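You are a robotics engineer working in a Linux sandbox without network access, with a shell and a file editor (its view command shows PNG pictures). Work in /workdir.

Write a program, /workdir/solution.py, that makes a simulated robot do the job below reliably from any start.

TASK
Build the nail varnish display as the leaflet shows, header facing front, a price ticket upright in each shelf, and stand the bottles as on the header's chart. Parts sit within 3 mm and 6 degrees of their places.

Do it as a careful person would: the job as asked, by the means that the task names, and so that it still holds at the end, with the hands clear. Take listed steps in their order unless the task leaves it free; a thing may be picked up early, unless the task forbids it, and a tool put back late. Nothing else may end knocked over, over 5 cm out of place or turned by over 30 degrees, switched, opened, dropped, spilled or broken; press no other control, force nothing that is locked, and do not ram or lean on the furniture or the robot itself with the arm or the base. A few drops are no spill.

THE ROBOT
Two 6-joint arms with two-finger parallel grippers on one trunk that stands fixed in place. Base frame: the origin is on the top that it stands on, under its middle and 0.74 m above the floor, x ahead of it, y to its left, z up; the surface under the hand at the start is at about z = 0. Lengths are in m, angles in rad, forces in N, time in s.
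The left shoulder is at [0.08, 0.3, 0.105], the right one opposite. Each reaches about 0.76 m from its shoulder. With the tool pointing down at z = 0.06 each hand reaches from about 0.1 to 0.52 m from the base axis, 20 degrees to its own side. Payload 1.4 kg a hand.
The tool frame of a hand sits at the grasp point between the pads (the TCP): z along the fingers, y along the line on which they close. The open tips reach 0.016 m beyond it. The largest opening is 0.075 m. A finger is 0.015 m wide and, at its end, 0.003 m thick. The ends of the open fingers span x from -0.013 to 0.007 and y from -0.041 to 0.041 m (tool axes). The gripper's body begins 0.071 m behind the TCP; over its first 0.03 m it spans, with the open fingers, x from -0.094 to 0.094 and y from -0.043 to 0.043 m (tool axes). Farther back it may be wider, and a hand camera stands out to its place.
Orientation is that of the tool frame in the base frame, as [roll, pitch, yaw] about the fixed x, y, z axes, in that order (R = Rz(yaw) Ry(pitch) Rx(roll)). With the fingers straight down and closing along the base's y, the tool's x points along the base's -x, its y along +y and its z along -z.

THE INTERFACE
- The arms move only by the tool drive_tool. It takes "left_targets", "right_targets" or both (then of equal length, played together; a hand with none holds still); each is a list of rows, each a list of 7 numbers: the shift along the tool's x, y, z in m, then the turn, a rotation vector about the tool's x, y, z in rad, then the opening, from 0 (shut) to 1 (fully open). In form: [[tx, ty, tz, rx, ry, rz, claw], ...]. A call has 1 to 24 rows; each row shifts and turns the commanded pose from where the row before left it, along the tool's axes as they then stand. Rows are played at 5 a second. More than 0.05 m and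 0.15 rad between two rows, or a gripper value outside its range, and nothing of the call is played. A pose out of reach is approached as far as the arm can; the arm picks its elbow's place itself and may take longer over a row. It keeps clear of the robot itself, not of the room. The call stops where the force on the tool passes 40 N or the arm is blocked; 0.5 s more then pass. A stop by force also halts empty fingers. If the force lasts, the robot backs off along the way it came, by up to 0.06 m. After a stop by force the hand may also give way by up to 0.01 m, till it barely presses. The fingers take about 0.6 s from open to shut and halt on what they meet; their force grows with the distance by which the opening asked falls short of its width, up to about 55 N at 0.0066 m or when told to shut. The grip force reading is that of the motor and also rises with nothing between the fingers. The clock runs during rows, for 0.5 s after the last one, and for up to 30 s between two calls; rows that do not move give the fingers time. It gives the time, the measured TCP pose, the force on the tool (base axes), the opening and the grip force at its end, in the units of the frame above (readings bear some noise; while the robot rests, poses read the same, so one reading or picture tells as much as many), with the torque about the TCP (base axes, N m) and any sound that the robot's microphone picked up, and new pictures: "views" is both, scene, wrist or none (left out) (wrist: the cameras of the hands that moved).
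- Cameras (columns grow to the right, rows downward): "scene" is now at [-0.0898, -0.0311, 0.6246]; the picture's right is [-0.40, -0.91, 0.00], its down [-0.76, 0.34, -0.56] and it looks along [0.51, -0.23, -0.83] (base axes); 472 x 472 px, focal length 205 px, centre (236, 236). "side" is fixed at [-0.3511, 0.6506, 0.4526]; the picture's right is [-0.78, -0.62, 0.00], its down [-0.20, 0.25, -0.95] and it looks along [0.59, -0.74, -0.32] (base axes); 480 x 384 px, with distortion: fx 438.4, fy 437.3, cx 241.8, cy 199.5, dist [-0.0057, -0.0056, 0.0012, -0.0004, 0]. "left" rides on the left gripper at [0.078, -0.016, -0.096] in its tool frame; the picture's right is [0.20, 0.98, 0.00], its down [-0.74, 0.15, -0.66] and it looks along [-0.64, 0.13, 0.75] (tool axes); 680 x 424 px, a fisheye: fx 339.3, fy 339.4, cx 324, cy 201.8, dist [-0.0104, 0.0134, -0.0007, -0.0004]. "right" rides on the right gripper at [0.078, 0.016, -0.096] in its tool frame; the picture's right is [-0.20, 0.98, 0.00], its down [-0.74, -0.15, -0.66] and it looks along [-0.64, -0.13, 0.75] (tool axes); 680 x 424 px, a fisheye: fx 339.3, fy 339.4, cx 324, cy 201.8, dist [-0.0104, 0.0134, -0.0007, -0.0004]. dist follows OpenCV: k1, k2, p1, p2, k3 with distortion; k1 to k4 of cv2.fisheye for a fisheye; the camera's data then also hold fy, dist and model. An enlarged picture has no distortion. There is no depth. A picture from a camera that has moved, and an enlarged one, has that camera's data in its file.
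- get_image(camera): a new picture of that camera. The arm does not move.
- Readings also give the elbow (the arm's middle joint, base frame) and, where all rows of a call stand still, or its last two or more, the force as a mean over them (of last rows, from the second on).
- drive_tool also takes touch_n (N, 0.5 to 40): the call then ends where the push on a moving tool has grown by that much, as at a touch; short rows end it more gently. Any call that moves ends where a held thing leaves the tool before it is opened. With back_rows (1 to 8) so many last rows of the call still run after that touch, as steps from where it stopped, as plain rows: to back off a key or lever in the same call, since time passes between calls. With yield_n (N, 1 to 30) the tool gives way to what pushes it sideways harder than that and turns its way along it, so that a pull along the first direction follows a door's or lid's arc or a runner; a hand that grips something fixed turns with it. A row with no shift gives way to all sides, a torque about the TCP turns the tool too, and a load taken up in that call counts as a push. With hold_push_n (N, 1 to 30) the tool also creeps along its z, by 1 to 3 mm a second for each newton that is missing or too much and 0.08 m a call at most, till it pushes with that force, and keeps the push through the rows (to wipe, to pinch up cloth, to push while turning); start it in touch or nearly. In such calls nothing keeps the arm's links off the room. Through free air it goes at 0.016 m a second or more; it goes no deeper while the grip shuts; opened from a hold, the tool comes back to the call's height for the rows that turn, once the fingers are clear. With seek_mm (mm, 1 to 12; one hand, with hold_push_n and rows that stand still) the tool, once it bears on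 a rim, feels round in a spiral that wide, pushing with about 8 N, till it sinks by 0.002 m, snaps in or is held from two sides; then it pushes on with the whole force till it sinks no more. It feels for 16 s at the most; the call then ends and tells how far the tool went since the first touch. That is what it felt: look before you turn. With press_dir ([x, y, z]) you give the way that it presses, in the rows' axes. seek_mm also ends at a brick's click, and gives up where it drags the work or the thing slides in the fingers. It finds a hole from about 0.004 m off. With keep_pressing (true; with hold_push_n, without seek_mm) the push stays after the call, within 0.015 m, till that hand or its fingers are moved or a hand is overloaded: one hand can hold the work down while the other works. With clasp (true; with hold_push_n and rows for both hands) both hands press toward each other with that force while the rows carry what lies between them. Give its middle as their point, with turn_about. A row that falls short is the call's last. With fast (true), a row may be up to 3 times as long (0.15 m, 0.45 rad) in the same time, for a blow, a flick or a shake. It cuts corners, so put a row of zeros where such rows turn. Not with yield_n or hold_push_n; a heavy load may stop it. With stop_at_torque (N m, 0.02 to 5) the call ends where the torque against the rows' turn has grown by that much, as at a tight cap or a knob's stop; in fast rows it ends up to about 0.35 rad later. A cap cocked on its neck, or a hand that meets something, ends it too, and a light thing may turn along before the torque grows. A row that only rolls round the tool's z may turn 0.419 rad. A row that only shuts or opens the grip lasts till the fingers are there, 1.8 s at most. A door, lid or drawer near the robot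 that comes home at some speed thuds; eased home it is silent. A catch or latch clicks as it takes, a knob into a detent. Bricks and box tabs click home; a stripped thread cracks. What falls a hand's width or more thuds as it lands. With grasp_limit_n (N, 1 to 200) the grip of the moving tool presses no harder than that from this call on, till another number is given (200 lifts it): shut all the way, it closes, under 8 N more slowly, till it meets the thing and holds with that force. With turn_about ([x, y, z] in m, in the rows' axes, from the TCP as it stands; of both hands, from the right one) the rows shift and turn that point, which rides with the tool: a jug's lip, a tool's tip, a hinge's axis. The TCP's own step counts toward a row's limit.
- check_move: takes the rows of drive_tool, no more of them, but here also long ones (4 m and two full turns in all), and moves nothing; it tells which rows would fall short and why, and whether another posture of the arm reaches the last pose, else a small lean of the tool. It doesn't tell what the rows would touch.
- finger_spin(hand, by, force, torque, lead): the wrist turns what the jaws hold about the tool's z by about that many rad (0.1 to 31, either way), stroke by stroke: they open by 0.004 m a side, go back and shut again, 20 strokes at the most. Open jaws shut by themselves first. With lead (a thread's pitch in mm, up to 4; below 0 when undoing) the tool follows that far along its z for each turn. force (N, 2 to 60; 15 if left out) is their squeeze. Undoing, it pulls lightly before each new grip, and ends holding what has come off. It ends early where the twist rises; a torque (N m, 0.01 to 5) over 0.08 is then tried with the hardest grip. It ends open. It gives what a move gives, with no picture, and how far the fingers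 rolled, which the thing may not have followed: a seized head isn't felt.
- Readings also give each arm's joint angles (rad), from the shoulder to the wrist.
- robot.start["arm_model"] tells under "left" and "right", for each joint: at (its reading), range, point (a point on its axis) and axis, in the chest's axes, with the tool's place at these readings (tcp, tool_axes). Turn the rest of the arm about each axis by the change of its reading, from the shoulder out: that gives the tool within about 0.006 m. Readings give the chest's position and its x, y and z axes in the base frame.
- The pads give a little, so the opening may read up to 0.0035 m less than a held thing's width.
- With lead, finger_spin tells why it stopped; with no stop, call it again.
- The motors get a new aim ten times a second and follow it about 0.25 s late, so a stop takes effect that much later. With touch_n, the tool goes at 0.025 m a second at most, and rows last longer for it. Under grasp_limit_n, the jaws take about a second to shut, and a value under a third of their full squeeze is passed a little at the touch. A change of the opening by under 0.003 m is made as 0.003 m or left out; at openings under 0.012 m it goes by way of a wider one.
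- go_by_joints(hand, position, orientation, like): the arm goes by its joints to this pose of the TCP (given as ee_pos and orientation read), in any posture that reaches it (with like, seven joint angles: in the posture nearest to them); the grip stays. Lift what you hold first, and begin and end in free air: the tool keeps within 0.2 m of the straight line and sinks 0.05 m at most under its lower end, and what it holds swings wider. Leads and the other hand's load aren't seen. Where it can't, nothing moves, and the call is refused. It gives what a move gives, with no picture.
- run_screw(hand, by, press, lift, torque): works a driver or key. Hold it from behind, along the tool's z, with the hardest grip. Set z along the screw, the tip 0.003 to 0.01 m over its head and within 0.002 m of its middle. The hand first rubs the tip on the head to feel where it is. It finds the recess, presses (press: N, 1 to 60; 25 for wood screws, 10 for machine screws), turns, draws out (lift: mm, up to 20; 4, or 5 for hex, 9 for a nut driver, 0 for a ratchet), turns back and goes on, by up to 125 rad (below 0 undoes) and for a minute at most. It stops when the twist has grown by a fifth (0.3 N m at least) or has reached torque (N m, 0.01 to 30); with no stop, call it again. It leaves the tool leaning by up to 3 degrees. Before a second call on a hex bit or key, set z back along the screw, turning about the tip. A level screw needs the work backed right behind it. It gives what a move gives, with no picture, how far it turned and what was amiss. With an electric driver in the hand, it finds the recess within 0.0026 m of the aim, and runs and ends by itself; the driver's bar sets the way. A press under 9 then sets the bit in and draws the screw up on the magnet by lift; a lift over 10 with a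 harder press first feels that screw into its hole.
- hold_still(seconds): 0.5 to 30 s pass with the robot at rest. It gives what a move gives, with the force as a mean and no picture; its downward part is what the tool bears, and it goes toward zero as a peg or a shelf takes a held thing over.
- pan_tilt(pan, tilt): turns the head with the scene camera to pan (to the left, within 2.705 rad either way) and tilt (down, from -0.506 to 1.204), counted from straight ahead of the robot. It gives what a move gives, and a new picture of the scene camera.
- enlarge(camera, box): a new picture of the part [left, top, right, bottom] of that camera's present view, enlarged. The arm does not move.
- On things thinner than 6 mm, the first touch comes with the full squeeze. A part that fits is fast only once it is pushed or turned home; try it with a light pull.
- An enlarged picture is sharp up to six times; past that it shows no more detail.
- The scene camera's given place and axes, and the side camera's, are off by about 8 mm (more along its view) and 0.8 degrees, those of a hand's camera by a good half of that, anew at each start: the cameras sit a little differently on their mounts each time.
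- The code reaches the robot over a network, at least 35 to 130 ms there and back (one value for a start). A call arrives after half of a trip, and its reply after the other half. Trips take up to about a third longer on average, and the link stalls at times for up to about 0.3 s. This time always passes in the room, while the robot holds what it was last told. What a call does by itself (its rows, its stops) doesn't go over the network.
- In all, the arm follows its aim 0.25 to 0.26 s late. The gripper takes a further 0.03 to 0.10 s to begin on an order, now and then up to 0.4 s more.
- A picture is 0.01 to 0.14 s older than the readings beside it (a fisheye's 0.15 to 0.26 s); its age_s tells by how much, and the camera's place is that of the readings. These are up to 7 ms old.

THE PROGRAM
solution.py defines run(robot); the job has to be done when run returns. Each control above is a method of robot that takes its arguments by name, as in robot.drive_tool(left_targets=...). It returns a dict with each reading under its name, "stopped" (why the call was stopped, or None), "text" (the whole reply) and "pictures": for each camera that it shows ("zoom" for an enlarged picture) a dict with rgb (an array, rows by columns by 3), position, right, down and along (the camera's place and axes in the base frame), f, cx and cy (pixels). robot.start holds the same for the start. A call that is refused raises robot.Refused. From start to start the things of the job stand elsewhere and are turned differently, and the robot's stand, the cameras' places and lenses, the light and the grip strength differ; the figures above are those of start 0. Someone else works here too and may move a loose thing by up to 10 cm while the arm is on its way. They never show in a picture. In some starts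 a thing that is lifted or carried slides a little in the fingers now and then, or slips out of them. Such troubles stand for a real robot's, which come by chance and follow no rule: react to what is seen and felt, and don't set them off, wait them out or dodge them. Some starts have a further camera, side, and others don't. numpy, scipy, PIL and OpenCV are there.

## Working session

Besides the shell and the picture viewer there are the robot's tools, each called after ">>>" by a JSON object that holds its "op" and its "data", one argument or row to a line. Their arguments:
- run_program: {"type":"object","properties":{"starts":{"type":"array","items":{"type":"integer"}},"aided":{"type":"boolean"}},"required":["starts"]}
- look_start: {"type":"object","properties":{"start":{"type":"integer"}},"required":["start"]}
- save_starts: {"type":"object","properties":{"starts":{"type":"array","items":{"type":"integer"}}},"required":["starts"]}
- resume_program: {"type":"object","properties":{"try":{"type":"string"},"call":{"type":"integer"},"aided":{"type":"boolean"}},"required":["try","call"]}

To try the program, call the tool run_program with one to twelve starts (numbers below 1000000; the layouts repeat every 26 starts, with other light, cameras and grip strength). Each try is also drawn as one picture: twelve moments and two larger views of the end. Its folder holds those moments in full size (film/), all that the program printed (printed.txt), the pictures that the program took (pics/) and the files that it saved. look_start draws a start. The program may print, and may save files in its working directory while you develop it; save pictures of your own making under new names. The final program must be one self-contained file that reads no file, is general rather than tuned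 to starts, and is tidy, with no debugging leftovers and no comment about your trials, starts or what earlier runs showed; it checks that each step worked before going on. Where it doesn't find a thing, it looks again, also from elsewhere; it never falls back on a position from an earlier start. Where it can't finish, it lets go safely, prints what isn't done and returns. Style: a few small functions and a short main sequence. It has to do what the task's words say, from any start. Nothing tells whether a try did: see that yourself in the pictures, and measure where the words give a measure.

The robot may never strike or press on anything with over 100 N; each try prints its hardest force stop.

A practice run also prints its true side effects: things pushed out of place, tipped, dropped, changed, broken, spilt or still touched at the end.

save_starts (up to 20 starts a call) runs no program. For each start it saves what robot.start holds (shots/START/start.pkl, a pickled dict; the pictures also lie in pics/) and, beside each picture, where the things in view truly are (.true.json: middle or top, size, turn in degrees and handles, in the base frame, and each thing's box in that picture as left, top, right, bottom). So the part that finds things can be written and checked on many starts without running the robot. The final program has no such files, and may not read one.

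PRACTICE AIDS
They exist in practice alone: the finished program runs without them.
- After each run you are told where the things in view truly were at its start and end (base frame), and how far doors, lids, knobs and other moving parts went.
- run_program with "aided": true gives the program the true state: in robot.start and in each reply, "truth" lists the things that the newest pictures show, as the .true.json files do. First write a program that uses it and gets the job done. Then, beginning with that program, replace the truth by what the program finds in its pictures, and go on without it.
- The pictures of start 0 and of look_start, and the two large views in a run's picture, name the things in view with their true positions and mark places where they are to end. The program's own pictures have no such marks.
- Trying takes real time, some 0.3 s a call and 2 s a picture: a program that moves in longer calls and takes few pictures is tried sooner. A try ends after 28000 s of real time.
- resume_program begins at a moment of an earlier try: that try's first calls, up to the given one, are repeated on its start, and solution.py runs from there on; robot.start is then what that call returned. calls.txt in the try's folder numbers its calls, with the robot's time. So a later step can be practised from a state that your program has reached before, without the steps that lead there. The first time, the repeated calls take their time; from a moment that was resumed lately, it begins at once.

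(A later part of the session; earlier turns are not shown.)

```bash
cd /workdir && wc -l src/* && cat src/*plan*.py 2>/dev/null | head -500
```

```text
   159 src/1_geometry.py
   147 src/2_parts.py
   240 src/3_vision.py
   241 src/4_arm.py
   441 src/5_world.py
   394 src/6_planner.py
   297 src/7_skills.py
   199 src/8_job.py
  2118 total
# ---------------------------------------------------------------- paths

LEVERS = np.array([.4, .4, .3, .2, .15, .1])  # about how far each joint moves the hand, in m per rad


def clearance(world, arm, joints, gap, boxes, laden=False):
    """The least free space round the arm for each set of joints."""
    centres, radii = arm.balls(joints, gap, laden)
    inner, outer = centres[..., :INNER_BALLS - 5, :], centres[..., INNER_BALLS:, :]
    apart = ((outer ** 2).sum(-1)[..., None] + (inner ** 2).sum(-1)[..., None, :]
             - 2 * outer @ np.swapaxes(inner, -1, -2))
    own = ((np.sqrt(np.maximum(apart, 0)) - radii[:INNER_BALLS - 5]).min(-1) - radii[INNER_BALLS:]).min(-1) - 5 * MM
    centres, radii = centres[..., STAND_BALLS:, :], radii[STAND_BALLS:]
    free = np.minimum(world.room.clearance(arm, centres), centres[..., 2])
    low = centres[..., 2] - radii < (boxes[:, 2] + (abs(boxes[:, 12:]) * boxes[:, 3:6]).sum(1)).max(initial=0) + 50 * MM
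    free[low] = np.minimum(free[low], box_distance(centres[low], boxes))
    return np.minimum((free - radii).min(-1), 4 * np.minimum(2 * own, arm.guard_room(joints)))


def travel_length(a, b):
    return np.linalg.norm((b - a) * LEVERS, axis=-1)


def between(a, b, step):
    return np.linspace(a, b, int(travel_length(a, b) / step) + 2)


def step_out(arm, joints, aim, room):
    """Of some steps from these joints, one that gains free space and, after that, leads toward the aim."""
    tool, size = arm.tool_at(joints), RANDOM.uniform(.02, .12)
    steps = np.vstack([arm.solve(np.array([raised(tool, size), backed(tool, size)])),
                       joints + size * unit(RANDOM.normal([0, -.5, 0, 0, 0, 0], 1, (14, 6))) / LEVERS])
    gains = np.minimum(room(steps), .06) - .15 * travel_length(steps, aim) - (arm.leeway(steps) < DEG)
    return steps[np.argmax(gains + RANDOM.normal(0, 4 * MM, len(steps)))]


def way_out(arm, joints, room):
    """Joints a little above or behind these, where a straight way leads to more free space."""
    tool, sizes = arm.tool_at(joints), np.linspace(0, .05, 6)[:, None]
    tools = np.concatenate([raised(tool, sizes), backed(tool, sizes)])
    ways = np.linspace(joints, np.vstack([joints, arm.solve_leaning(tools, tools[:, :3, 3], 12 * DEG)]), 9)
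    rooms = room(ways)
    passable = ((rooms.min(0) > min(rooms[0, 0] - 2 * MM, 10 * MM))
                & (arm.leeway(ways).min(0) >= min(DEG, arm.leeway(joints)) - 1e-6))
    return ways[-1, np.argmax(np.minimum(rooms[-1], 30 * MM) - travel_length(joints, ways[-1]) / 10 + passable)]


def route(world, arm, goal):
    """Corners of a way through joint space that keeps its distance from everything, as far as its ends allow."""
    def room(joints):
        return clearance(world, arm, joints, max(arm.gap, arm.opening), boxes, True)

    def joined(a, b):
        path = between(a, b, .5 * margin)
        needed = np.minimum(margin, (spare + travel_length(path[:, None], ends) * margin / .12).min(1))
        return ((arm.leeway(path) > min(0, arm.leeway(ends).min() - DEG)).all()
                and all((room(path[k::4]) > needed[k::4]).all() for k in (1, 3, 0, 2) if k < len(path)))

    def shortened(chain):
        cut = next(k for k in range(len(chain) - 1, 0, -1) if k == 1 or joined(chain[0], chain[k]))
        return chain[:1] + (shortened(chain[cut:]) if cut < len(chain) - 1 else chain[-1:])

    boxes = world.boxes(arm.load)
    ends = np.array([way_out(arm, end, room) for end in (arm.aimed, goal)])
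    spare = room(ends) - 2 * MM
    for margin in np.array([25, 18, 12, 8, 5]) * MM * (1 if arm.calibrated else 2.5):
        trees = [[[end]] for end in ends]  # chains of corners, grown from both ends
        for turn in range(100):
            own, other = trees[turn % 2], trees[1 - turn % 2]
            chain = own[int(len(own) * np.sqrt(RANDOM.random()))]
            if turn:
                chain = chain + [step_out(arm, chain[-1], other[-1][-1], room)]
                if not joined(*chain[-2:]):
                    continue
                own.append(chain)
            for link in sorted(other, key=lambda link: travel_length(link[-1], chain[-1]))[:2] + other[-1:]:
                if joined(chain[-1], link[-1]):
                    return [arm.aimed, *shortened((chain + link[::-1])[::-1 if turn % 2 else 1]), goal]
    raise Trouble(f'no free way for the {arm.name} arm')


def travel(world, arm, goal):
    """Takes the arm to these joints: briskly in the open, slowly and without friction where it is tight."""
    for other in world.arms:
        if other is not arm and goal is not PARKED and abs(other.aimed - PARKED).max() > 12 * DEG:
            travel(world, other, PARKED)
    corners = route(world, arm, goal)
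    path = np.vstack([between(a, b, 4 * MM)[:-1] for a, b in zip(corners, corners[1:])] + [goal])
    room = clearance(world, arm, path, max(arm.gap, arm.opening), world.boxes(arm.load), True)
    room = ndimage.minimum_filter1d(room, 9)
    tools = arm.tool_at(path)
    steps = abs(np.array([offset(a, b) for a, b in zip(tools, tools[1:])]))
    pace = np.clip(room[1:] / (50 * MM), .12, 1)
    rows = np.maximum(np.linalg.norm(steps[:, :3], axis=1) / .04, np.linalg.norm(steps[:, 3:], axis=1) / .125) / pace
    rows = np.r_[0, np.cumsum(np.maximum(rows, abs(np.diff(path, axis=0)).max(1) / .15))]
    picks = np.interp(np.linspace(0, rows[-1], int(rows[-1]) + 2)[1:], rows, np.arange(len(path)))
    arm.glide(np.array([np.interp(picks, np.arange(len(path)), joint) for joint in path.T]).T,
              1. * (room[picks.astype(int)] < 18 * MM))


def viewpoints(world, arm, points, reach, subject=None):
    """Joints from which the hand's camera looks at the points from about that far, and how good each view is."""
    count, boxes = 4000, world.boxes(arm.load)
    angles = [RANDOM.uniform(*limits, count) * DEG for limits in ((-180, 180), (-20, 70), (-45, 45))]
    tools = pointing(np.zeros(3), *angles)
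    sight = RANDOM.normal([-.42, 0, .9], [.06, .12, 0], (count, 3)) * reach * RANDOM.uniform(.85, 1.25, (count, 1))
    tools[:, :3, 3] = points.mean(0) - (tools[:, :3, :3] @ (LENS + sight)[..., None])[..., 0]
    joints, eyes = arm.solve(tools), (tools @ np.r_[LENS, 1])[:, :3]
    steep = unit(eyes - points.mean(0))[:, 2]
    chosen = np.flatnonzero((arm.leeway(joints) > 8 * DEG) & (steep > .42) & (tools[:, 2, 3] > .1))[:400]
    room = clearance(world, arm, joints[chosen], arm.gap, boxes, True)
    chosen = chosen[room > (30 if arm.calibrated else 65) * MM][:80]
    centres, radii = arm.balls(joints[chosen], arm.gap)
    boxes, scores = world.boxes(arm.load, subject), .3 * steep[chosen]
    for k, eye in enumerate(eyes[chosen]):
        hidden = behind_boxes(eye, points, boxes, 0) | behind_balls(eye, points, np.c_[centres[k], radii], 5 * MM)
        scores[k] -= hidden.mean()
        scores[k] += min(.5, breadth(eye, subject.kind, subject.pose)) if subject else 0
    return joints[chosen], scores - .3 * abs(travel_length(joints[chosen], arm.joints) - .15)


# ---------------------------------------------------------------- grasps

CLEARING = 10  # the cost of putting a thing aside; a comfortable move costs about 1
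EASY_SITE = 22
SWEEP = 22 * MM  # the room that the base needs beside its way
HARDEST_STEPS = [('header', 0), ('ticket', 0), ('side', 0), ('side', 1), ('bottle', 0), ('bottle', 2),
                 ('ticket', 2), ('shelf', 2), ('shelf', 0), ('bottle', 6), ('bottle', 8)]


def pinches(pads, headings, tilts, width, slack, cost=0):
    """Rows of pad point, heading, tilt, the part's width there, the fingers' opening and a cost."""
    return [(*np.multiply(pad, MM), heading * DEG, tilt * DEG, width * MM, (width + 2 * slack) * MM, cost)
            for pad in pads for heading in headings for tilt in tilts]


def hand_fits(kind, tools, back):
    """Whether the hand is clear of a part at each tool pose, and the fingers too once it has drawn back that far."""
    hand, boxes = np.vstack([hand_balls(1), hand_balls(-1)]), SHAPES[kind].boxes
    fingers = apply(backed(tools, back), FINGER_BALLS[:, :3])
    return ((box_distance(apply(tools, hand[:, :3]), boxes) > hand[:, 3] + 2 * MM).all(1)
            & (box_distance(fingers, boxes) > FINGER_BALLS[:, 3] + 4 * MM).all(1))


class Grasps:
    """The ways to hold a kind of part, and the turns that it may take at either end of a move.

    The part meets its seat's rim at the height rim and is clear of it at hover; it comes down from shy in front of it.
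    The hand comes and goes over the length back.
    """

    def __init__(self, kind, rows, rim, hover, back, shy=0, leans=(0,), play=0, yaws=(0,)):
        rows, shape = np.array(rows), SHAPES[kind]
        tools = backed(pointing(rows[:, :3], rows[:, 3], rows[:, 4]), 8 * MM)
        fits = hand_fits(kind, tools, back * MM)
        middle = np.average(shape.boxes[:, :2], 0, shape.boxes[:, 3:6].prod(1))
        costs = rows[:, 7] + np.linalg.norm(rows[:, :2] - middle, axis=1) / .08 + .3 * rows[:, 4] ** 2
        self.tools, self.widths, self.openings, self.costs = tools[fits], rows[fits, 5], rows[fits, 6], costs[fits]
        self.leans, self.yaws = grid(leans, yaws).T[..., None] * DEG
        self.play = play * DEG
        self.rim, self.hover, self.back, self.shy = np.array([rim, hover, back, shy]) * MM

    def turns(self, placing):
        """The part's turns for each grasp. It leans about its foot when placed, and about the pads when taken."""
        pivots = Z * (self.tools @ [0, 0, 8 * MM, 1])[:, 2:3] * (not placing)
        return frame(turn=Z * self.yaws[:, None]) @ frame(pivots, X * self.leans[:, None]) @ frame(-pivots)

    def open_to(self, arm):
        """For an arm with a load, only the grasp that it has."""
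        grasps = copy.copy(self)
        if arm.load:
            held = (inv(arm.hold), *arm.pinch, 0)
            grasps.tools, grasps.widths, grasps.openings, grasps.costs = (np.array([value]) for value in held)
        return grasps


GRASPS = {
    'base': Grasps('base', pinches(grid((-70, 70), (-25, 0, 25), [17]), (90, -90), (0, 15, 30), 14.4, 10), 0, 12, 35),
    'side': Grasps('side', pinches([(0, -5, 36), (0, 22, 56), (0, 45, 64)], (90, -90), range(-20, 70, 10), 5, 10),
                   18, 30, 45),
    'shelf': Grasps('shelf', pinches(grid((-40, -20, 0, 20, 40), [0], [12]), (0, 180), (-10, 0, 10), 43, 7)
                    + pinches(grid((-60, -40, -20, 0, 20, 40, 60), [0], [15]), (0, 180), (-25, 20, 30, 40), 43, 7, .1)
                    + pinches([(0, 6, 19)], (90, -90), (15, 25, 35, 42), 58, 7, 2), 11, 23, 28, 8, (-12, -6, 0, 6, 12)),
    'header': Grasps('header', pinches(grid((-68, -45, -22, 0, 22, 45, 68), [0], (45, 70, 95, 115)), (0, 180),
                                       range(-30, 110, 10), 3, 10), 20, 38, 56, 0, (-6, -3, 0, 3, 6), 3),
    'ticket': Grasps('ticket', pinches(grid((-10, 0, 10), [0], [26]), (0, 180), range(-30, 60, 15), 2, 8.5)
                     + pinches([(0, 0, 26)], (90, -90), (0, 15, 30, 42), 50, 6, 3), 10, 22, 28, 0,
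                     (-9, -4, 0, 4, 9), 9, (0, 180)),
    'bottle': Grasps('bottle', pinches([(0, 0, 52)], [0], (-15, 0, 15, 25, 35, 42, 48), 14.4, 8)
                     + pinches([(0, 0, 58)], [0], (-43, -36, -28, 55, 62), 14.4, 8, 1)
                     + pinches([(1, 0, 53)], [0], (-54, -50, -45), 14.4, 8, 2)
                     + pinches([(0, 0, 26)], [0], (-39, -32), 24, 6, 8), 10, 22, 32, 0,
                     (-15, 0, 15), 0, range(0, 360, 15))}


def approach(arm, kind, tools):
    """Joints before a grasp."""
    tools = backed(tools, GRASPS[kind].back)
    return arm.solve_leaning(tools, (tools @ [0, 0, 16 * MM, 1])[..., :3], 16 * DEG)


def lifted(arm, kind, poses, tools):
    """Joints with the part just picked up. It may lean as it rises, and it draws back from the arm's stand."""
    out = (poses - arm.stand)[..., :3, 3] * [1, 1, 0]
    shift = unit(out) * np.clip(.115 - np.linalg.norm(out, axis=-1, keepdims=True), 0, 14 * MM)
    shift += Z * (GRASPS[kind].hover if len(SHAPES[kind].holder) else 12 * MM)
    return arm.solve_leaning(frame(shift) @ tools, poses[..., :3, 3] + shift, 10 * DEG)


def stations(arm, kind, poses, tools, placing):
    """Joints at a grasp, before it, and with the part above its place."""
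    above = arm.solve(raised(tools, GRASPS[kind].hover)) if placing else lifted(arm, kind, poses, tools)
    return np.stack([arm.solve(tools), approach(arm, kind, tools), above])


def options(world, arm, kind, pose, placing, fixed, movable=NO_BOXES, wanted=True):
    """For each grasp of a part at this pose, its lowest cost and the turn of the part for that."""
    grasps, caution = GRASPS[kind].open_to(arm), 1 / (1 + world.setbacks)
    turns = grasps.turns(placing)
    tools = pose @ turns @ grasps.tools
    able = (arm.leeway(arm.solve(tools)) > 2 * DEG * caution) & wanted & ~(placing & (abs(grasps.leans) > grasps.play))
    costs = np.full(able.shape, np.inf)
    if able.any():
        joints = stations(arm, kind, pose, tools[able], placing)
        gaps = np.broadcast_to(grasps.openings, able.shape)[able]
        leeway, room = arm.leeway(joints).min(0), clearance(world, arm, joints, gaps, fixed).min(0)
        spare = clearance(world, arm, joints, gaps, movable).min(0) if len(movable) else room
        unhindered = spare > np.minimum(room, 3 * MM) - 1e-6
        tight = np.where(unhindered, 3 * MM / np.maximum(np.minimum(room, spare), MM), CLEARING)
        possible = (room > 1.5 * MM * caution) & (leeway > 2 * DEG * caution)
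        costs[able] = np.where(possible, tight + 3 * DEG / leeway, np.inf)
    costs += (grasps.leans / (6 * DEG)) ** 2 + grasps.costs / 2
    return costs.min(0), turns[costs.argmin(0), np.arange(costs.shape[1])]


def covered(kind, poses, things, margin):
    """Those of the things that a part at these poses would come too close to."""
    balls = SHAPES[kind].balls
    centres = apply(poses, balls[:, :3])
    return [thing for thing in things if (box_distance(centres, thing.boxes) < balls[:, 3] + margin).any()]


def slide(start, target):
    """Poses of the base as it is drawn over the table to the target, and turned toward the end of the way."""
    shares = np.linspace(0, 1, 13)[:, None]
    places = start[:3, 3] + np.minimum(1, 1.4 * shares) * (target - start)[:3, 3]
    return frame(places, Z * (yaw_of(start) + shares ** 1.6 * offset(start, target)[5]))


class Move:
    """One arm's way to take a thing from a start to a target with one grasp; the cost is infinite if there is none."""

    def __init__(self, world, arm, thing, start, target):
        self.arm, self.thing, self.start, self.target, self.seat = arm, thing, start, target, None
        movable, grasps = world.movable(thing), GRASPS[thing.kind].open_to(arm)
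        boxes = world.boxes(thing, *movable), boxes_of_all(movable)
        costs, ends = options(world, arm, thing.kind, target, True, *boxes)
        wanted = costs < np.inf
        picking, starts = (0, ends) if arm.load else options(world, arm, thing.kind, start, False, *boxes, wanted)
        costs += picking + RANDOM.uniform(0, .4 * min(world.setbacks, 5), len(costs))
        for pose in slide(start, target)[2:-1:2] if thing is world.base else []:
            costs += options(world, arm, 'base', pose, True, boxes[0], NO_BOXES, costs < np.inf)[0] / 5
        best = costs.argmin()
        self.cost = costs[best] + .5 * (abs(arm.aimed - PARKED).max() < 12 * DEG)
        self.grasp, self.opening, self.width = grasps.tools[best], grasps.openings[best], grasps.widths[best]
        self.first_turn, self.last_turn = starts[best], ends[best]

    def blockers(self, world):
        """The things to put aside first."""
        kind, movable = self.thing.kind, world.movable(self.thing)
        ends = np.array([self.start @ self.first_turn, self.target @ self.last_turn])
        way = slide(self.start, self.target) if kind == 'base' else ends
        centres, radii = self.arm.balls(stations(self.arm, kind, way, way @ self.grasp, False), self.opening)
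        return (covered(kind, way[1:], movable, (SWEEP if kind == 'base' else 10 * MM))
                + [thing for thing in movable if (box_distance(centres, thing.boxes) < radii + 1.5 * MM).any()])


def best_move(world, things, target, start=None):
    arms = [arm for arm in world.arms if arm.load] or world.ready_arms
    moves = [Move(world, arm, thing, thing.pose if start is None else start, target)
             for arm in arms for thing in things]
    return min(moves, key=lambda move: move.cost)


def floor_room(world, kind, poses, boxes):
    """How far a part at each of these poses is from the boxes and from the room."""
    balls = SHAPES[kind].balls[::len(SHAPES[kind].balls) // 100 + 1]
    centres = apply(poses, balls[:, :3])
    rooms = [box_distance(centres, boxes)] + [world.room.clearance(arm, centres) for arm in world.arms]
    return (np.min(rooms, 0) - balls[:, 3]).min(1)


def free_spots(world, kind, boxes, margin, count):
    """Random poses on the table that keep this far from the boxes and from the room."""
    places = RANDOM.uniform((.12, -.5, 0), (.5, .45, 0), (count, 3))
    poses = frame(places, Z * RANDOM.uniform(-np.pi, np.pi, (count, 1)))
    return poses[floor_room(world, kind, poses, boxes) > margin]


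def relay(world, thing, target=None):
    """The best move to a free spot of the table from which the thing can go on to the target, or to a seat."""
    plate, target = SHAPES['base'].boxes[:1], world.site @ SEATS[thing.kind][1] if target is None else target
    boxes = np.vstack([world.boxes(thing), *(placed(plate, pose) for pose in slide(world.base.pose, world.site))])
    spots, found = [free_spots(world, thing.kind, boxes, margin, 800)[:100] for margin in (40 * MM, SWEEP + 3 * MM)], []
    for spot in np.vstack(spots):
        if distance(spot, thing.pose) > .06 or abs(offset(spot, thing.pose)[5]) > .5 and thing.kind != 'bottle':
            move = best_move(world, [thing], spot)
            if move.cost < np.inf:
                found.append((move.cost + min(best_move(world, [thing], target, spot).cost, 3 * CLEARING), move))
        if sum(cost < 1.5 * CLEARING for cost, _ in found) > 5:
            break
    if not found:
        raise Trouble(f'no way to move the {thing.kind}')
    return min(found, key=lambda pair: pair[0])[1]


def unblocked(world, move):
    """This move, or one that takes something out of its way."""
    for _ in range(3):
        for blocker in move.blockers(world)[:1]:
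            move = relay(world, blocker)
    return move


def next_move(world, things, target, seat=None):
    """The move of one of the things to the target, or else a move that prepares it."""
    move = best_move(world, things, target)
    move.seat = seat
    if move.cost == np.inf and things[0] not in world.movable():
        for thing in things:
            thing.sure = False
        raise Trouble(f'the {things[0].kind} cannot be brought to its place')
    return unblocked(world, move if move.cost < np.inf else relay(world, things[RANDOM.integers(len(things))], target))


def obstacles(world, site, kind, number):
    """What cannot be put aside when this step is due, if the display is built at this site."""
    before = STEPS[:STEPS.index((kind, number))]
    gone = [thing for other in {'base', kind, *dict(before)} for thing in world.of(other)]
    built = [placed(SHAPES[other].boxes, site @ SEATS[other][n]) for other, n in before]
    return np.vstack([world.boxes(*gone, *world.movable()), placed(SHAPES['base'].boxes, site), *built])


def pick_costs(world, thing, fixed, wanted=(True, True)):
    """The cost of taking a thing, for each arm and grasp."""
    return np.array([options(world, arm, thing.kind, thing.pose, False, fixed, NO_BOXES, some)[0]
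                     for arm, some in zip(world.ready_arms, wanted)])


def hemmed_in(world):
    """The loose things that will be much harder to take once the display stands beside them."""
    now = world.boxes(*world.movable())
    return [thing for thing in world.movable() if pick_costs(world, thing, now).min() + 3
            < pick_costs(world, thing, obstacles(world, world.site, thing.kind, 2)).min()]


def site_cost(world, site, picking, limit):
    """How awkward the job would be with the base at this site; the counting ends at the limit."""
    total = 0
    for kind, number in HARDEST_STEPS:
        fixed, seat = obstacles(world, site, kind, number), site @ SEATS[kind][number]
        placing = np.array([options(world, arm, kind, seat, True, fixed)[0] for arm in world.ready_arms])
        if kind in ('shelf', 'bottle'):
            costs = [min((picking[thing] + placing).min(), min(picking[thing].min(), 2) + placing.min() + 2)
                     for thing in world.loose(kind)]
        else:
            costs = [(pick_costs(world, thing, fixed, picking[thing] + placing < np.inf) + placing).min()
                     for thing in world.loose(kind)]
            costs += 2 * np.maximum(np.array(costs) - 2.5, 0)  # these parts cannot be put aside for a better grasp
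        total += min(np.mean(costs), 5 * CLEARING)
        if total > limit:
            break
    return total


def choose_site(world):
    """Where to build: where the base stands, unless the arms can work much better where it can be drawn to."""
    base, movable = world.base, world.movable()
    picking = {thing: pick_costs(world, thing, world.boxes(thing, *movable)) for thing in world.things}
    best, lowest = base.pose, site_cost(world, base.pose, picking, np.inf)
    fixed, efforts = world.boxes(base, *movable), []
    for site in free_spots(world, 'base', fixed, SWEEP, 6000) if lowest > EASY_SITE else []:
        way = slide(base.pose, site)
        room = floor_room(world, 'base', way, fixed)
        if (room > np.minimum(SWEEP, room[0] + np.arange(-1, 12) * 2 * MM)).all():
            clearing, turn = len(covered('base', way, movable, SWEEP)), abs(offset(base.pose, site)[5])
            efforts.append((4 + 2 * clearing + 15 * distance(site, base.pose) + turn, site))
    for effort, site in sorted(efforts, key=lambda pair: pair[0])[:500]:
        cost = effort + site_cost(world, site, picking, lowest - effort)
        if cost < lowest and best_move(world, [base], site).cost < np.inf:
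            best, lowest = site, cost
    return best
```

```bash
cd /workdir && cat src/8_job.py src/7_skills.py
```

```text
# ---------------------------------------------------------------- the job

def fold(arm):
    """Lifts an arm from where it starts and folds it away."""
    start = arm.aimed
    lifted = start + np.array([0, -15, 10, 5, 0, 0]) * DEG
    corners = [start, lifted, np.r_[start[0], PARKED[1:]], PARKED]
    arm.glide(np.vstack([between(a, b, 22 * MM)[1:] for a, b in zip(corners, corners[1:])]), 0)


def calibrate(world, arm):
    """Has an arm look at the base from many sides. An arm that gets too few good views is not used."""
    visited, good = [PARKED], 0
    for reach in (.33, .33, .3, .25, .25, .3, .22, .22, .3, .36, .4, .44, .48, .5):
        joints, scores = viewpoints(world, arm, apply(world.base.pose, grid((-.06, .06), (-.06, .06), [.03])), reach)
        if len(joints) and good < 8:
            visited.append(joints[np.argmax(scores + .5 * np.linalg.norm(joints[:, None] - visited, axis=-1).min(1))])
            with suppress(Trouble):
                travel(world, arm, visited[-1])
                if world.base_has_gone():
                    park(world)
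                    world.survey()
                else:
                    good += world.look(arm)[1][world.base].quality > GOOD_FIT
            arm.calibrated = good > 3


def inspect(world, points, subject=None):
    """Looks at the points from the best place that a hand can get to, if there is any."""
    views = [(score - .6 * reach, arm, joints) for arm in world.ready_arms for reach in (.22, .3, .42)
             for joints, score in zip(*viewpoints(world, arm, points, reach, subject))]
    for _, arm, joints in sorted(views, key=lambda view: -view[0])[:45:15]:
        with suppress(Trouble):
            travel(world, arm, joints)
            return world.look(arm)[0]


def search(world, unsearched):
    """Looks at the likeliest of the places that the scene camera left open; gives those that remain."""
    fellows = boxes_of_all(thing for thing in world.things if thing.kind in world.missing() and thing.seat is None)
    promise = 1 / (.03 + box_distance(unsearched, fellows if len(fellows) else world.boxes()))
    near = np.linalg.norm(unsearched[:, None] - unsearched, axis=-1) < .07
    patch = near[np.argmax(np.sqrt(near.sum(1)) * promise)]
    view = inspect(world, unsearched[patch] + Z * .01)
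    seen = patch & view.sees(unsearched + Z * .01, world.boxes()) if view else patch
    return unsearched[~(seen if seen.sum() > 3 else patch)]


def confirm(world, thing):
    """Looks at a doubtful find, or at the header's chart. What three looks do not confirm is forgotten."""
    if thing.sure and thing.kind == 'header':
        inspect(world, apply(thing.pose, CHART - Y * 2 * MM))
    else:
        inspect(world, apply(thing.pose, SHAPES[thing.kind].balls[:, :3]), thing)
    thing.inspections = 0 if thing.sure else thing.inspections + 1
    if thing.inspections > 2 and thing is not world.base:
        world.remove(thing)


def take_stock(world):
    """Looks round until every part is known, and has been seen from two sides."""
    unsearched = []
    for _ in range(25):
        if world.doubtful():
            confirm(world, world.doubtful()[0])
        elif world.missing():
            unsearched = search(world, unsearched if len(unsearched) else world.room.hiding_places(world.boxes()))
    world.align_scene()
    world.map_room()


def park(world):
    for arm in world.arms:
        if abs(arm.aimed - PARKED).max() > 3 * DEG:
            travel(world, arm, PARKED)


def refresh(world):
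    """Looks the table over anew if anything has gone from where it was."""
    if world.missing() or not all(thing.sure for thing in world.things if thing.seat is None):
        park(world)
        world.survey()
        world.base.sure = True
    if world.missing() or world.doubtful():
        take_stock(world)
    if world.missing() or world.doubtful():
        world.setbacks += 2
        raise Trouble('not found: ' + ', '.join(world.missing() + [thing.kind for thing in world.doubtful()]))


def persist(world, step, *details):
    """Repeats a step until it tells that there is nothing left to do, and bears a few setbacks."""
    world.setbacks = 0
    for _ in range(20):
        try:
            refresh(world)
            if step(world, *details):
                return
        except Trouble:
            world.setbacks += 1
            if world.setbacks > 8 or any(arm.load for arm in world.arms):
                raise
    raise Trouble('no headway')


def set_up_base(world):
    """Draws the base to where the arms can build on it, and makes room round it."""
    if world.site is None:
        world.site = choose_site(world)
    if distance(world.base.pose, world.site) > 5 * MM or abs(offset(world.base.pose, world.site)[5]) > 3 * DEG:
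        move = next_move(world, [world.base], world.site)
        return (drag if move.thing is world.base else carry)(world, move)
    for thing in hemmed_in(world):
        return carry(world, unblocked(world, relay(world, thing)))
    return True


def fill_seat(world, kind, number):
    thing = world.seated(kind, number)
    if thing and astray(thing, world.seat(kind, number)) < 6 * MM:
        return True
    if thing:
        thing.seat = None
    if (kind, number) == STEPS[0] and (distance(world.site, world.base.pose) > 20 * MM or world.setbacks > 4):
        world.site = None  # the bare base has been shifted, or stands badly after all
        return persist(world, set_up_base)
    world.site = world.base.pose
    things = [thing] if thing else [world.bottle_seats()[number]] if kind == 'bottle' else world.loose(kind)
    carry(world, next_move(world, things, world.seat(kind, number), number))
    if kind == 'ticket' and (ticket := world.seated(kind, number)):  # only its face shows whether it is level
        inspect(world, apply(ticket.pose, SHAPES[kind].balls[:, :3]), ticket)


def get_ready(world):
    """Folds the arms away, surveys the table, calibrates the arms on the base, and finds the other parts."""
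    for arm in world.arms:
        fold(arm)
    world.survey()
    for pan in (-.2, -.6, .2):
        if not world.of('base'):
            world.robot.pan_tilt(pan=pan, tilt=1.)
            world.survey()
    if not world.of('base'):
        raise Trouble('not found: base')
    for arm in world.arms[::-1]:
        calibrate(world, arm)
        world.map_room()
    take_stock(world)


def set_upright(world):
    """Goes over the header and the tickets, which a touch or a jolt may have tipped, until none of them leans."""
    for _ in range(6):
        leaning = []
        for thing in world.of('header') + world.of('ticket'):
            with suppress(Trouble):
                arm, grasp = reach_round(world, thing)
                lean, seat = find_lean(world, arm, thing)
                if abs(lean) > .5:
                    leaning.append(thing.kind)
                    tip_upright(world, arm, thing, seat @ frame(-Y * lean * .5 * MM) @ grasp)
        if not leaning:
            return
    print('May still lean:', ', '.join(leaning))


def review(world):
    """Looks the display over with the hands clear. A part that is plainly not in its seat does not count as done."""
    park(world)
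    view = world.close_up(world.things)[0]
    for thing, fit in world.observe(view, [thing for thing in world.things if thing.seat is not None]).items():
        if fit.plain and fit.quality < LOST_FIT:
            world.remove(thing)


def withdraw(world):
    """Empties the hands and folds the arms away, as far as that can be done safely."""
    for arm in world.arms:
        with suppress(Trouble, world.robot.Refused):
            let_go(arm)
    with suppress(Trouble, world.robot.Refused):
        if world.room:
            park(world)


def run(robot):
    world = World(robot)
    try:
        get_ready(world)
        persist(world, set_up_base)
        for kind, number in STEPS:
            persist(world, fill_seat, kind, number)
        set_upright(world)
        review(world)
    except Exception as trouble:
        print('Stopped:', trouble)
    withdraw(world)
    if world.empty_seats():
        print('Not done:', ', '.join(f'{kind} {number + 1}' for kind, number in world.empty_seats()))
# ---------------------------------------------------------------- handling

HOSTS = {'shelf': 'side', 'header': 'side', 'ticket': 'shelf', 'bottle': 'shelf'}
GROPES = np.outer([0, 1, -1, 2, -2, 0], [4 * MM, 2.2 * MM])  # where the header is tried, along and across its slots
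PRESSED = -3 * MM  # the level to which a part is pushed into its seat
WIGGLE = np.array([np.sqrt(np.sin(t)) * np.array([np.cos(4 * t), np.sin(4 * t), 0, 0, 0, np.sin(3 * t)])
                   for t in np.linspace(0, 3.14, 20)]) * np.repeat([5 * MM, DEG], 3)


def grab(world, move):
    """Looks at the thing from just before the grasp, and closes the fingers on it; gives the tool's pose there."""
    arm, thing = move.arm, move.thing
    arm.grip(move.opening)
    travel(world, arm, approach(arm, thing.kind, move.start @ move.first_turn @ move.grasp))
    neighbours = [other for other in world.movable(thing) if distance(other.pose, thing.pose) < .1]
    thing.vagueness = np.inf
    thing.sure = world.look(arm, [thing] + neighbours)[1][thing].quality > GOOD_FIT
    if thing.kind == 'ticket':  # the fingers will undo its lean
        thing.pose = thing.pose @ frame(Z * 13 * MM, -X * offset(move.start, thing.pose)[3]) @ frame(-Z * 13 * MM)
    goal, change = thing.pose @ move.first_turn @ move.grasp, offset(move.start, thing.pose)
    moved = np.linalg.norm(change[:3]) > 10 * MM or np.linalg.norm(change[3:]) > 5 * DEG
    if not thing.sure or moved or arm.leeway(arm.solve(goal)) < 0:
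        raise Trouble(f'the {thing.kind} is not where it was')
    arm.settle(arm.tool_at(approach(arm, thing.kind, backed(goal, -4 * MM))), 2.5 * MM)
    free_bias = arm.bias
    arm.settle(goal, 3.5 * MM)
    if thing.kind == 'header' and distance(arm.tool, goal) < 16 * MM:  # its face is wide enough for a grasp beside
        beside = frame(offset(goal, arm.tool)[:3] * [1, 0, 1])
        goal, move.grasp = goal @ beside, move.grasp @ beside
    if distance(arm.tool, goal) < 5 * MM:
        arm.grip(0, 8 if thing.kind == 'ticket' and move.width > 10 * MM else 200)
    if not arm.holds(move.width) or arm.gap > move.width + 3 * MM:
        arm.bias, thing.sure = free_bias, False
        release(arm, move)
        raise Trouble(f'the fingers missed the {thing.kind}')
    return goal


def pick(world, move):
    """Takes a thing and lifts it clear of its holder."""
    arm, thing, goal = move.arm, move.thing, grab(world, move)
    world.holders, thing.racked, thing.seat = np.vstack([world.holders, thing.holder]), False, None
    arm.load, arm.hold, arm.pinch = thing, inv(move.grasp), (move.width, move.opening)
    arm.glide(arm.line(4 * MM, arm.tool_at(lifted(arm, thing.kind, thing.pose, goal))))
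    sight(world, move)


def drag(world, move):
    """The base is too heavy to hang from one rail, so that rail is eased up and the base is drawn over the table."""
    arm, base = move.arm, world.base
    grab(world, move)
    tools = slide(base.pose, move.target) @ move.grasp
    try:
        arm.glide(arm.line(6 * MM, *raised(tools, 20 * MM), raised(tools[-1], 5 * MM)), 0)
    finally:
        world.shift_display(arm.tool @ inv(move.grasp))
        arm.glide([arm.solve(base.pose @ move.grasp)] * 3, 0)
        release(arm, move)
    base.sure, world.site = False, None
    world.look(arm, [])


def follow(world, move, hosts=()):
    """Checks on the load, and looks at the hosts as well; gives the fits."""
    arm, thing = move.arm, move.thing
    fits = world.look(arm, hosts)[1]
    if thing.kind == 'header':  # the hand's camera sees it edge-on
        from_afar = world.glance(arm, hosts)[1]
        fits = from_afar if thing in from_afar and from_afar[thing].quality > GOOD_FIT else fits
    if fits[thing].quality < GOOD_FIT and not arm.holds(move.width):
        arm.load = None
        world.remove(thing)
        raise Trouble(f'the {thing.kind} has left the fingers')
    return fits


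def hosts_of(world, kind, number):
    """The parts that form a seat."""
    return [host for host in world.of(HOSTS.get(kind)) if host.seat is not None
            and (host.kind == 'side' or abs(SEATS['shelf'][host.seat][1, 3] - SEATS[kind][number][1, 3]) < 20 * MM)]


def seen_seat(world, kind, number, fits):
    """A seat's pose, going by those of its hosts that have just been seen well."""
    seat = world.seat(kind, number)
    shifts = [offset(seat, host.pose @ inv(SEATS[host.kind][host.seat]) @ SEATS[kind][number])
              for host in hosts_of(world, kind, number) if fits[host].quality > GOOD_FIT and fits[host].seen > .15]
    return seat @ twist(np.mean(shifts or [np.zeros(6)], 0) * [1, 1, 1, 0, 0, 1])


def sight(world, move):
    """Looks at the load and at the parts that form its seat; gives where the load has to go."""
    if move.seat is None:
        follow(world, move)
        return move.target
    fits = follow(world, move, hosts_of(world, move.thing.kind, move.seat))
    if fits[world.base].quality < LOST_FIT and fits[world.base].seen > .2:
        world.base.sure = False
        raise Trouble('the display is not where it was')
    return seen_seat(world, move.thing.kind, move.seat, fits)


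def slanted(way):
    """A ticket goes in with the corner on one side ahead; it drops level when it is let go."""
    return frame(X * way * 21.6 * MM, Y * way * 8 * DEG) @ frame(-X * way * 22.6 * MM)


def lower(world, move, way, swing, scatter):
    """Feels the load down into its seat; gives how high it stays. If it is held up it is wiggled, or aimed anew."""
    def tool(level, wiggle=0):
        snug = X * way * 4 * MM * (top < rim)  # once its corner is in, a ticket is drawn against that end of the slot
        return target @ frame(Z * level + snug) @ twist(aside + wiggle) @ turn @ inv(arm.hold)

    def miss():
        return offset(target, arm.tool @ arm.hold @ inv(turn))

    arm, rim, target = move.arm, GRASPS[move.thing.kind].rim, sight(world, move)
    top, lifting, aside, misses = rim + 4 * MM, True, np.zeros(6), np.zeros(2, int)
    while top > PRESSED and misses.max() < 5:
        turn = frame([*GROPES[misses, [0, 1]] * (move.thing.kind == 'header'), 0]) @ slanted(way) @ move.last_turn
        goal = max(min(top, rim) - 8 * MM, PRESSED)
        first = [top] if lifting else [min(top + MM, 5 * MM - miss()[2])] * abs(way)
        arm.glide(arm.line(2 * MM, *map(tool, first + [goal] * 3), swing=swing * int(top > rim)))
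        landing, enough = miss(), max(goal, -MM) + 3.2 * MM
        if landing[2] > enough:
            target = sight(world, move)
            if not way or landing[2] < rim - 4 * MM:
                arm.glide(arm.solve(tool(landing[2], WIGGLE)) - 6 * MM * arm.give())
        top, lifting = goal, bool(min(landing[2], miss()[2]) > enough)
        if lifting:
            on_rim = int(landing[2] > rim - 8 * MM)
            top = max(landing[2], rim * on_rim) + 5 * MM
            misses[on_rim] += 1
            aside[:2] = np.clip(aside[:2] - landing[:2] / 2 + RANDOM.normal(0, scatter, 2), -3 * MM, 3 * MM)
    return miss()[2]


def astray(thing, target):
    """How far, at the most, the foot of a thing is from where it would be at the target."""
    balls = SHAPES[thing.kind].balls
    foot = balls[balls[:, 2] < balls[:, 2].min() + MM, :3]
    return np.linalg.norm(apply(thing.pose, foot) - apply(target, foot), axis=1).max()


def place(world, move):
    """Brings the load to its target and lets go once it is seen to be in."""
    arm, thing, grasps = move.arm, move.thing, GRASPS[move.thing.kind]

    def tool(level, way):
        return target @ frame(Z * level - Y * grasps.shy) @ slanted(way) @ move.last_turn @ inv(arm.hold)

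    def ease(way):
        joints = arm.solve(np.array([tool(0, way), tool(grasps.hover, way)]))
        return min(arm.leeway(joints).min() / 5, clearance(world, arm, joints, arm.gap, world.boxes(thing)).min())

    def room_to_swing(side):
        return clearance(world, arm, arm.aimed + side * SWING[0], arm.gap, world.boxes(thing), True)

    target, fitted = move.target, move.seat is not None or len(SHAPES[thing.kind].holder)
    way = max((-1, 1), key=ease) if thing.kind == 'ticket' else 0
    travel(world, arm, arm.solve(tool(grasps.hover, way)))
    swing = max((-1, 1), key=room_to_swing)
    for scatter in np.array([.35, .7, 1, 1.2]) * MM:
        target = sight(world, move)
        if arm.leeway(arm.solve(tool(grasps.hover, way))) < -.5 * DEG:
            raise Trouble(f'the {thing.kind} has slid too far in the fingers')
        arm.settle(tool(grasps.hover, way), (1.5 if fitted else 3) * MM, swing)
        if lower(world, move, way, swing, scatter) < (4 if fitted else 8) * MM:
            target = sight(world, move)
            if astray(thing, target @ slanted(way) @ move.last_turn) < (5 if way else 7) * MM or not fitted:
                break
        arm.glide(arm.line(3 * MM, raised(arm.tool, 8 * MM), tool(grasps.hover, way)))
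    else:
        raise Trouble(f'the {thing.kind} does not go in')
    arm.glide([arm.joints] * 2, 0)
    release(arm, move)
    thing.seat, thing.vagueness, thing.pose = move.seat, np.inf, thing.pose if move.seat is None else target
    fit = world.look(arm, [thing])[1][thing]
    thing.sure = fit.quality > LOST_FIT or fit.seen < .15


def release(arm, move):
    arm.load = None
    arm.grip(move.opening)
    arm.glide(arm.line(5 * MM, arm.tool_at(approach(arm, move.thing.kind, arm.tool))))


def let_go(arm):
    """Lowers a load that cannot be placed until it rests on something, and opens the fingers."""
    if arm.load:
        with suppress(Trouble):
            arm.play(arm.line(8 * MM, raised(arm.tool, -arm.load.pose[2, 3] - 20 * MM)), touch_n=12)
        arm.load = None
        arm.grip(arm.pinch[1])


def next_try(world, move, home, tries):
    """For the load as it now lies in the fingers: a move to its target, or else back home, or else to a free spot."""
    movable = move.thing in world.movable()
    for target, seat in [(move.target, move.seat)] * (tries < 2) + [(home, None)] * (tries < 4 or not movable):
        retry = best_move(world, [move.thing], target if seat is None else world.seat(move.thing.kind, seat))
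        retry.seat = seat
        if retry.cost < CLEARING:
            return retry
    return relay(world, move.thing) if movable else retry


def carry(world, move):
    """Makes a move, and sees to it that the hand ends empty."""
    arm, home, seat = move.arm, move.thing.levelled, move.seat
    for tries in range(7):
        try:
            if arm.load is None:
                pick(world, move)
            above = raised(move.target, GRASPS[move.thing.kind].hover) @ move.last_turn @ inv(arm.hold)
            if tries or arm.leeway(arm.solve(above)) < DEG:
                move = next_try(world, move, home, tries)
            place(world, move)
            break
        except Trouble:
            if arm.load is None:
                raise
            follow(world, move)
    if arm.load or move.seat != seat:
        raise Trouble(f'the {move.thing.kind} has not reached its place')


# ---------------------------------------------------------------- setting loose cards upright

class Card:
    """A flat part that can lean in its slot, by the angle most about the height pivot.

    Rows of x, z, heading, tilt and lean put the fingertips on either side of its edge; they may close to narrowest.
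    """
    OPENING, TIPS = 19 * MM, Z * 13 * MM

    def __init__(self, kind, pivot, most, narrowest, rows):
        self.height, self.most = 2 * SHAPES[kind].boxes[0, 5], most * DEG
        self.pivot, self.narrowest = pivot * MM, narrowest * MM
        places, angles = np.insert(rows[:, :2], 1, 0, 1) * MM, rows[:, 2:].T * DEG
        tools = frame(places, X * angles[2, :, None]) @ pointing(0 * X, *angles[:2]) @ frame(-self.TIPS)
        self.tools = tools[hand_fits(kind, backed(tools, -5 * MM), GRASPS[kind].back + 5 * MM)]

    def leaning(self, way):
        return frame(Z * self.pivot, -X * way * self.most) @ frame(-Z * self.pivot)


CARDS = {'header': Card('header', 17, 3, 3,
                        np.vstack([grid(range(-60, 61, 30), [125], (0, 180), range(-30, 70, 15), [0]),
                                   grid((-76, 76), (75, 95, 115), (0, 180), range(0, 120, 10), [0])])),
         # the hand leans forward, to keep off the bottles behind the ticket
         'ticket': Card('ticket', 5, 6, 6, grid((-20, -17, 17, 20), [29], (0, 180), range(-30, 60, 10), (14, 19, 24)))}


def reach_round(world, thing):
    """Brings the hand that has the most room for it to just before a card's edge; gives that arm and its grasp."""
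    def ease(arm):
        joints = np.array([arm.solve(tools), approach(arm, thing.kind, tools)])
        room = clearance(world, arm, joints, Card.OPENING, world.boxes(thing))
        return np.minimum((arm.leeway(joints) - DEG) / 30, room + MM).min(0)

    tools = world.seat(thing.kind, thing.seat) @ CARDS[thing.kind].tools
    arm, eases = max(((arm, ease(arm)) for arm in world.ready_arms), key=lambda pair: pair[1].max())
    if eases.max() < 0:
        raise Trouble(f'no room to reach round the {thing.kind}')
    arm.grip(Card.OPENING)
    travel(world, arm, approach(arm, thing.kind, tools[eases.argmax()]))
    return arm, CARDS[thing.kind].tools[eases.argmax()]


def find_lean(world, arm, thing):
    """Looks how far a card leans, from -1 (to the front) to 1 (to the back); also gives its seat."""
    card, boxes = CARDS[thing.kind], world.boxes(thing)
    view, fits = world.look(arm, hosts_of(world, thing.kind, thing.seat))
    seat, play = seen_seat(world, thing.kind, thing.seat, fits), spread((1.5, .5, .5), (.7, .4, .7))
    fit = max((track(view, thing.kind, seat @ card.leaning(way), play, boxes) for way in (0, -1, 1)),
              key=lambda fit: fit.quality)
    by_top = apply(inv(seat) @ fit.pose, Z * card.height)[1] / (card.height - card.pivot)
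    lean = (by_top - offset(seat, fit.pose)[3]) / 2 / card.most
    return lean * (fit.quality > LOST_FIT), seat


def tip_upright(world, arm, thing, goal):
    """Closes the fingertips round a card's edge in small steps, short of a squeeze, until the card stands upright."""
    card = CARDS[thing.kind]
    arm.settle(arm.tool_at(approach(arm, thing.kind, backed(goal, -8 * MM))), 2.5 * MM)
    free_bias = arm.bias
    arm.settle(goal, 2 * MM)
    for gap in np.arange(card.OPENING, card.narrowest, -3.1 * MM)[1:]:
        arm.grip(gap, 4)
        if abs(find_lean(world, arm, thing)[0]) < .4:
            break
    arm.bias = free_bias
    arm.grip(card.OPENING)
    arm.glide(arm.line(5 * MM, arm.tool_at(approach(arm, thing.kind, arm.tool))))
```

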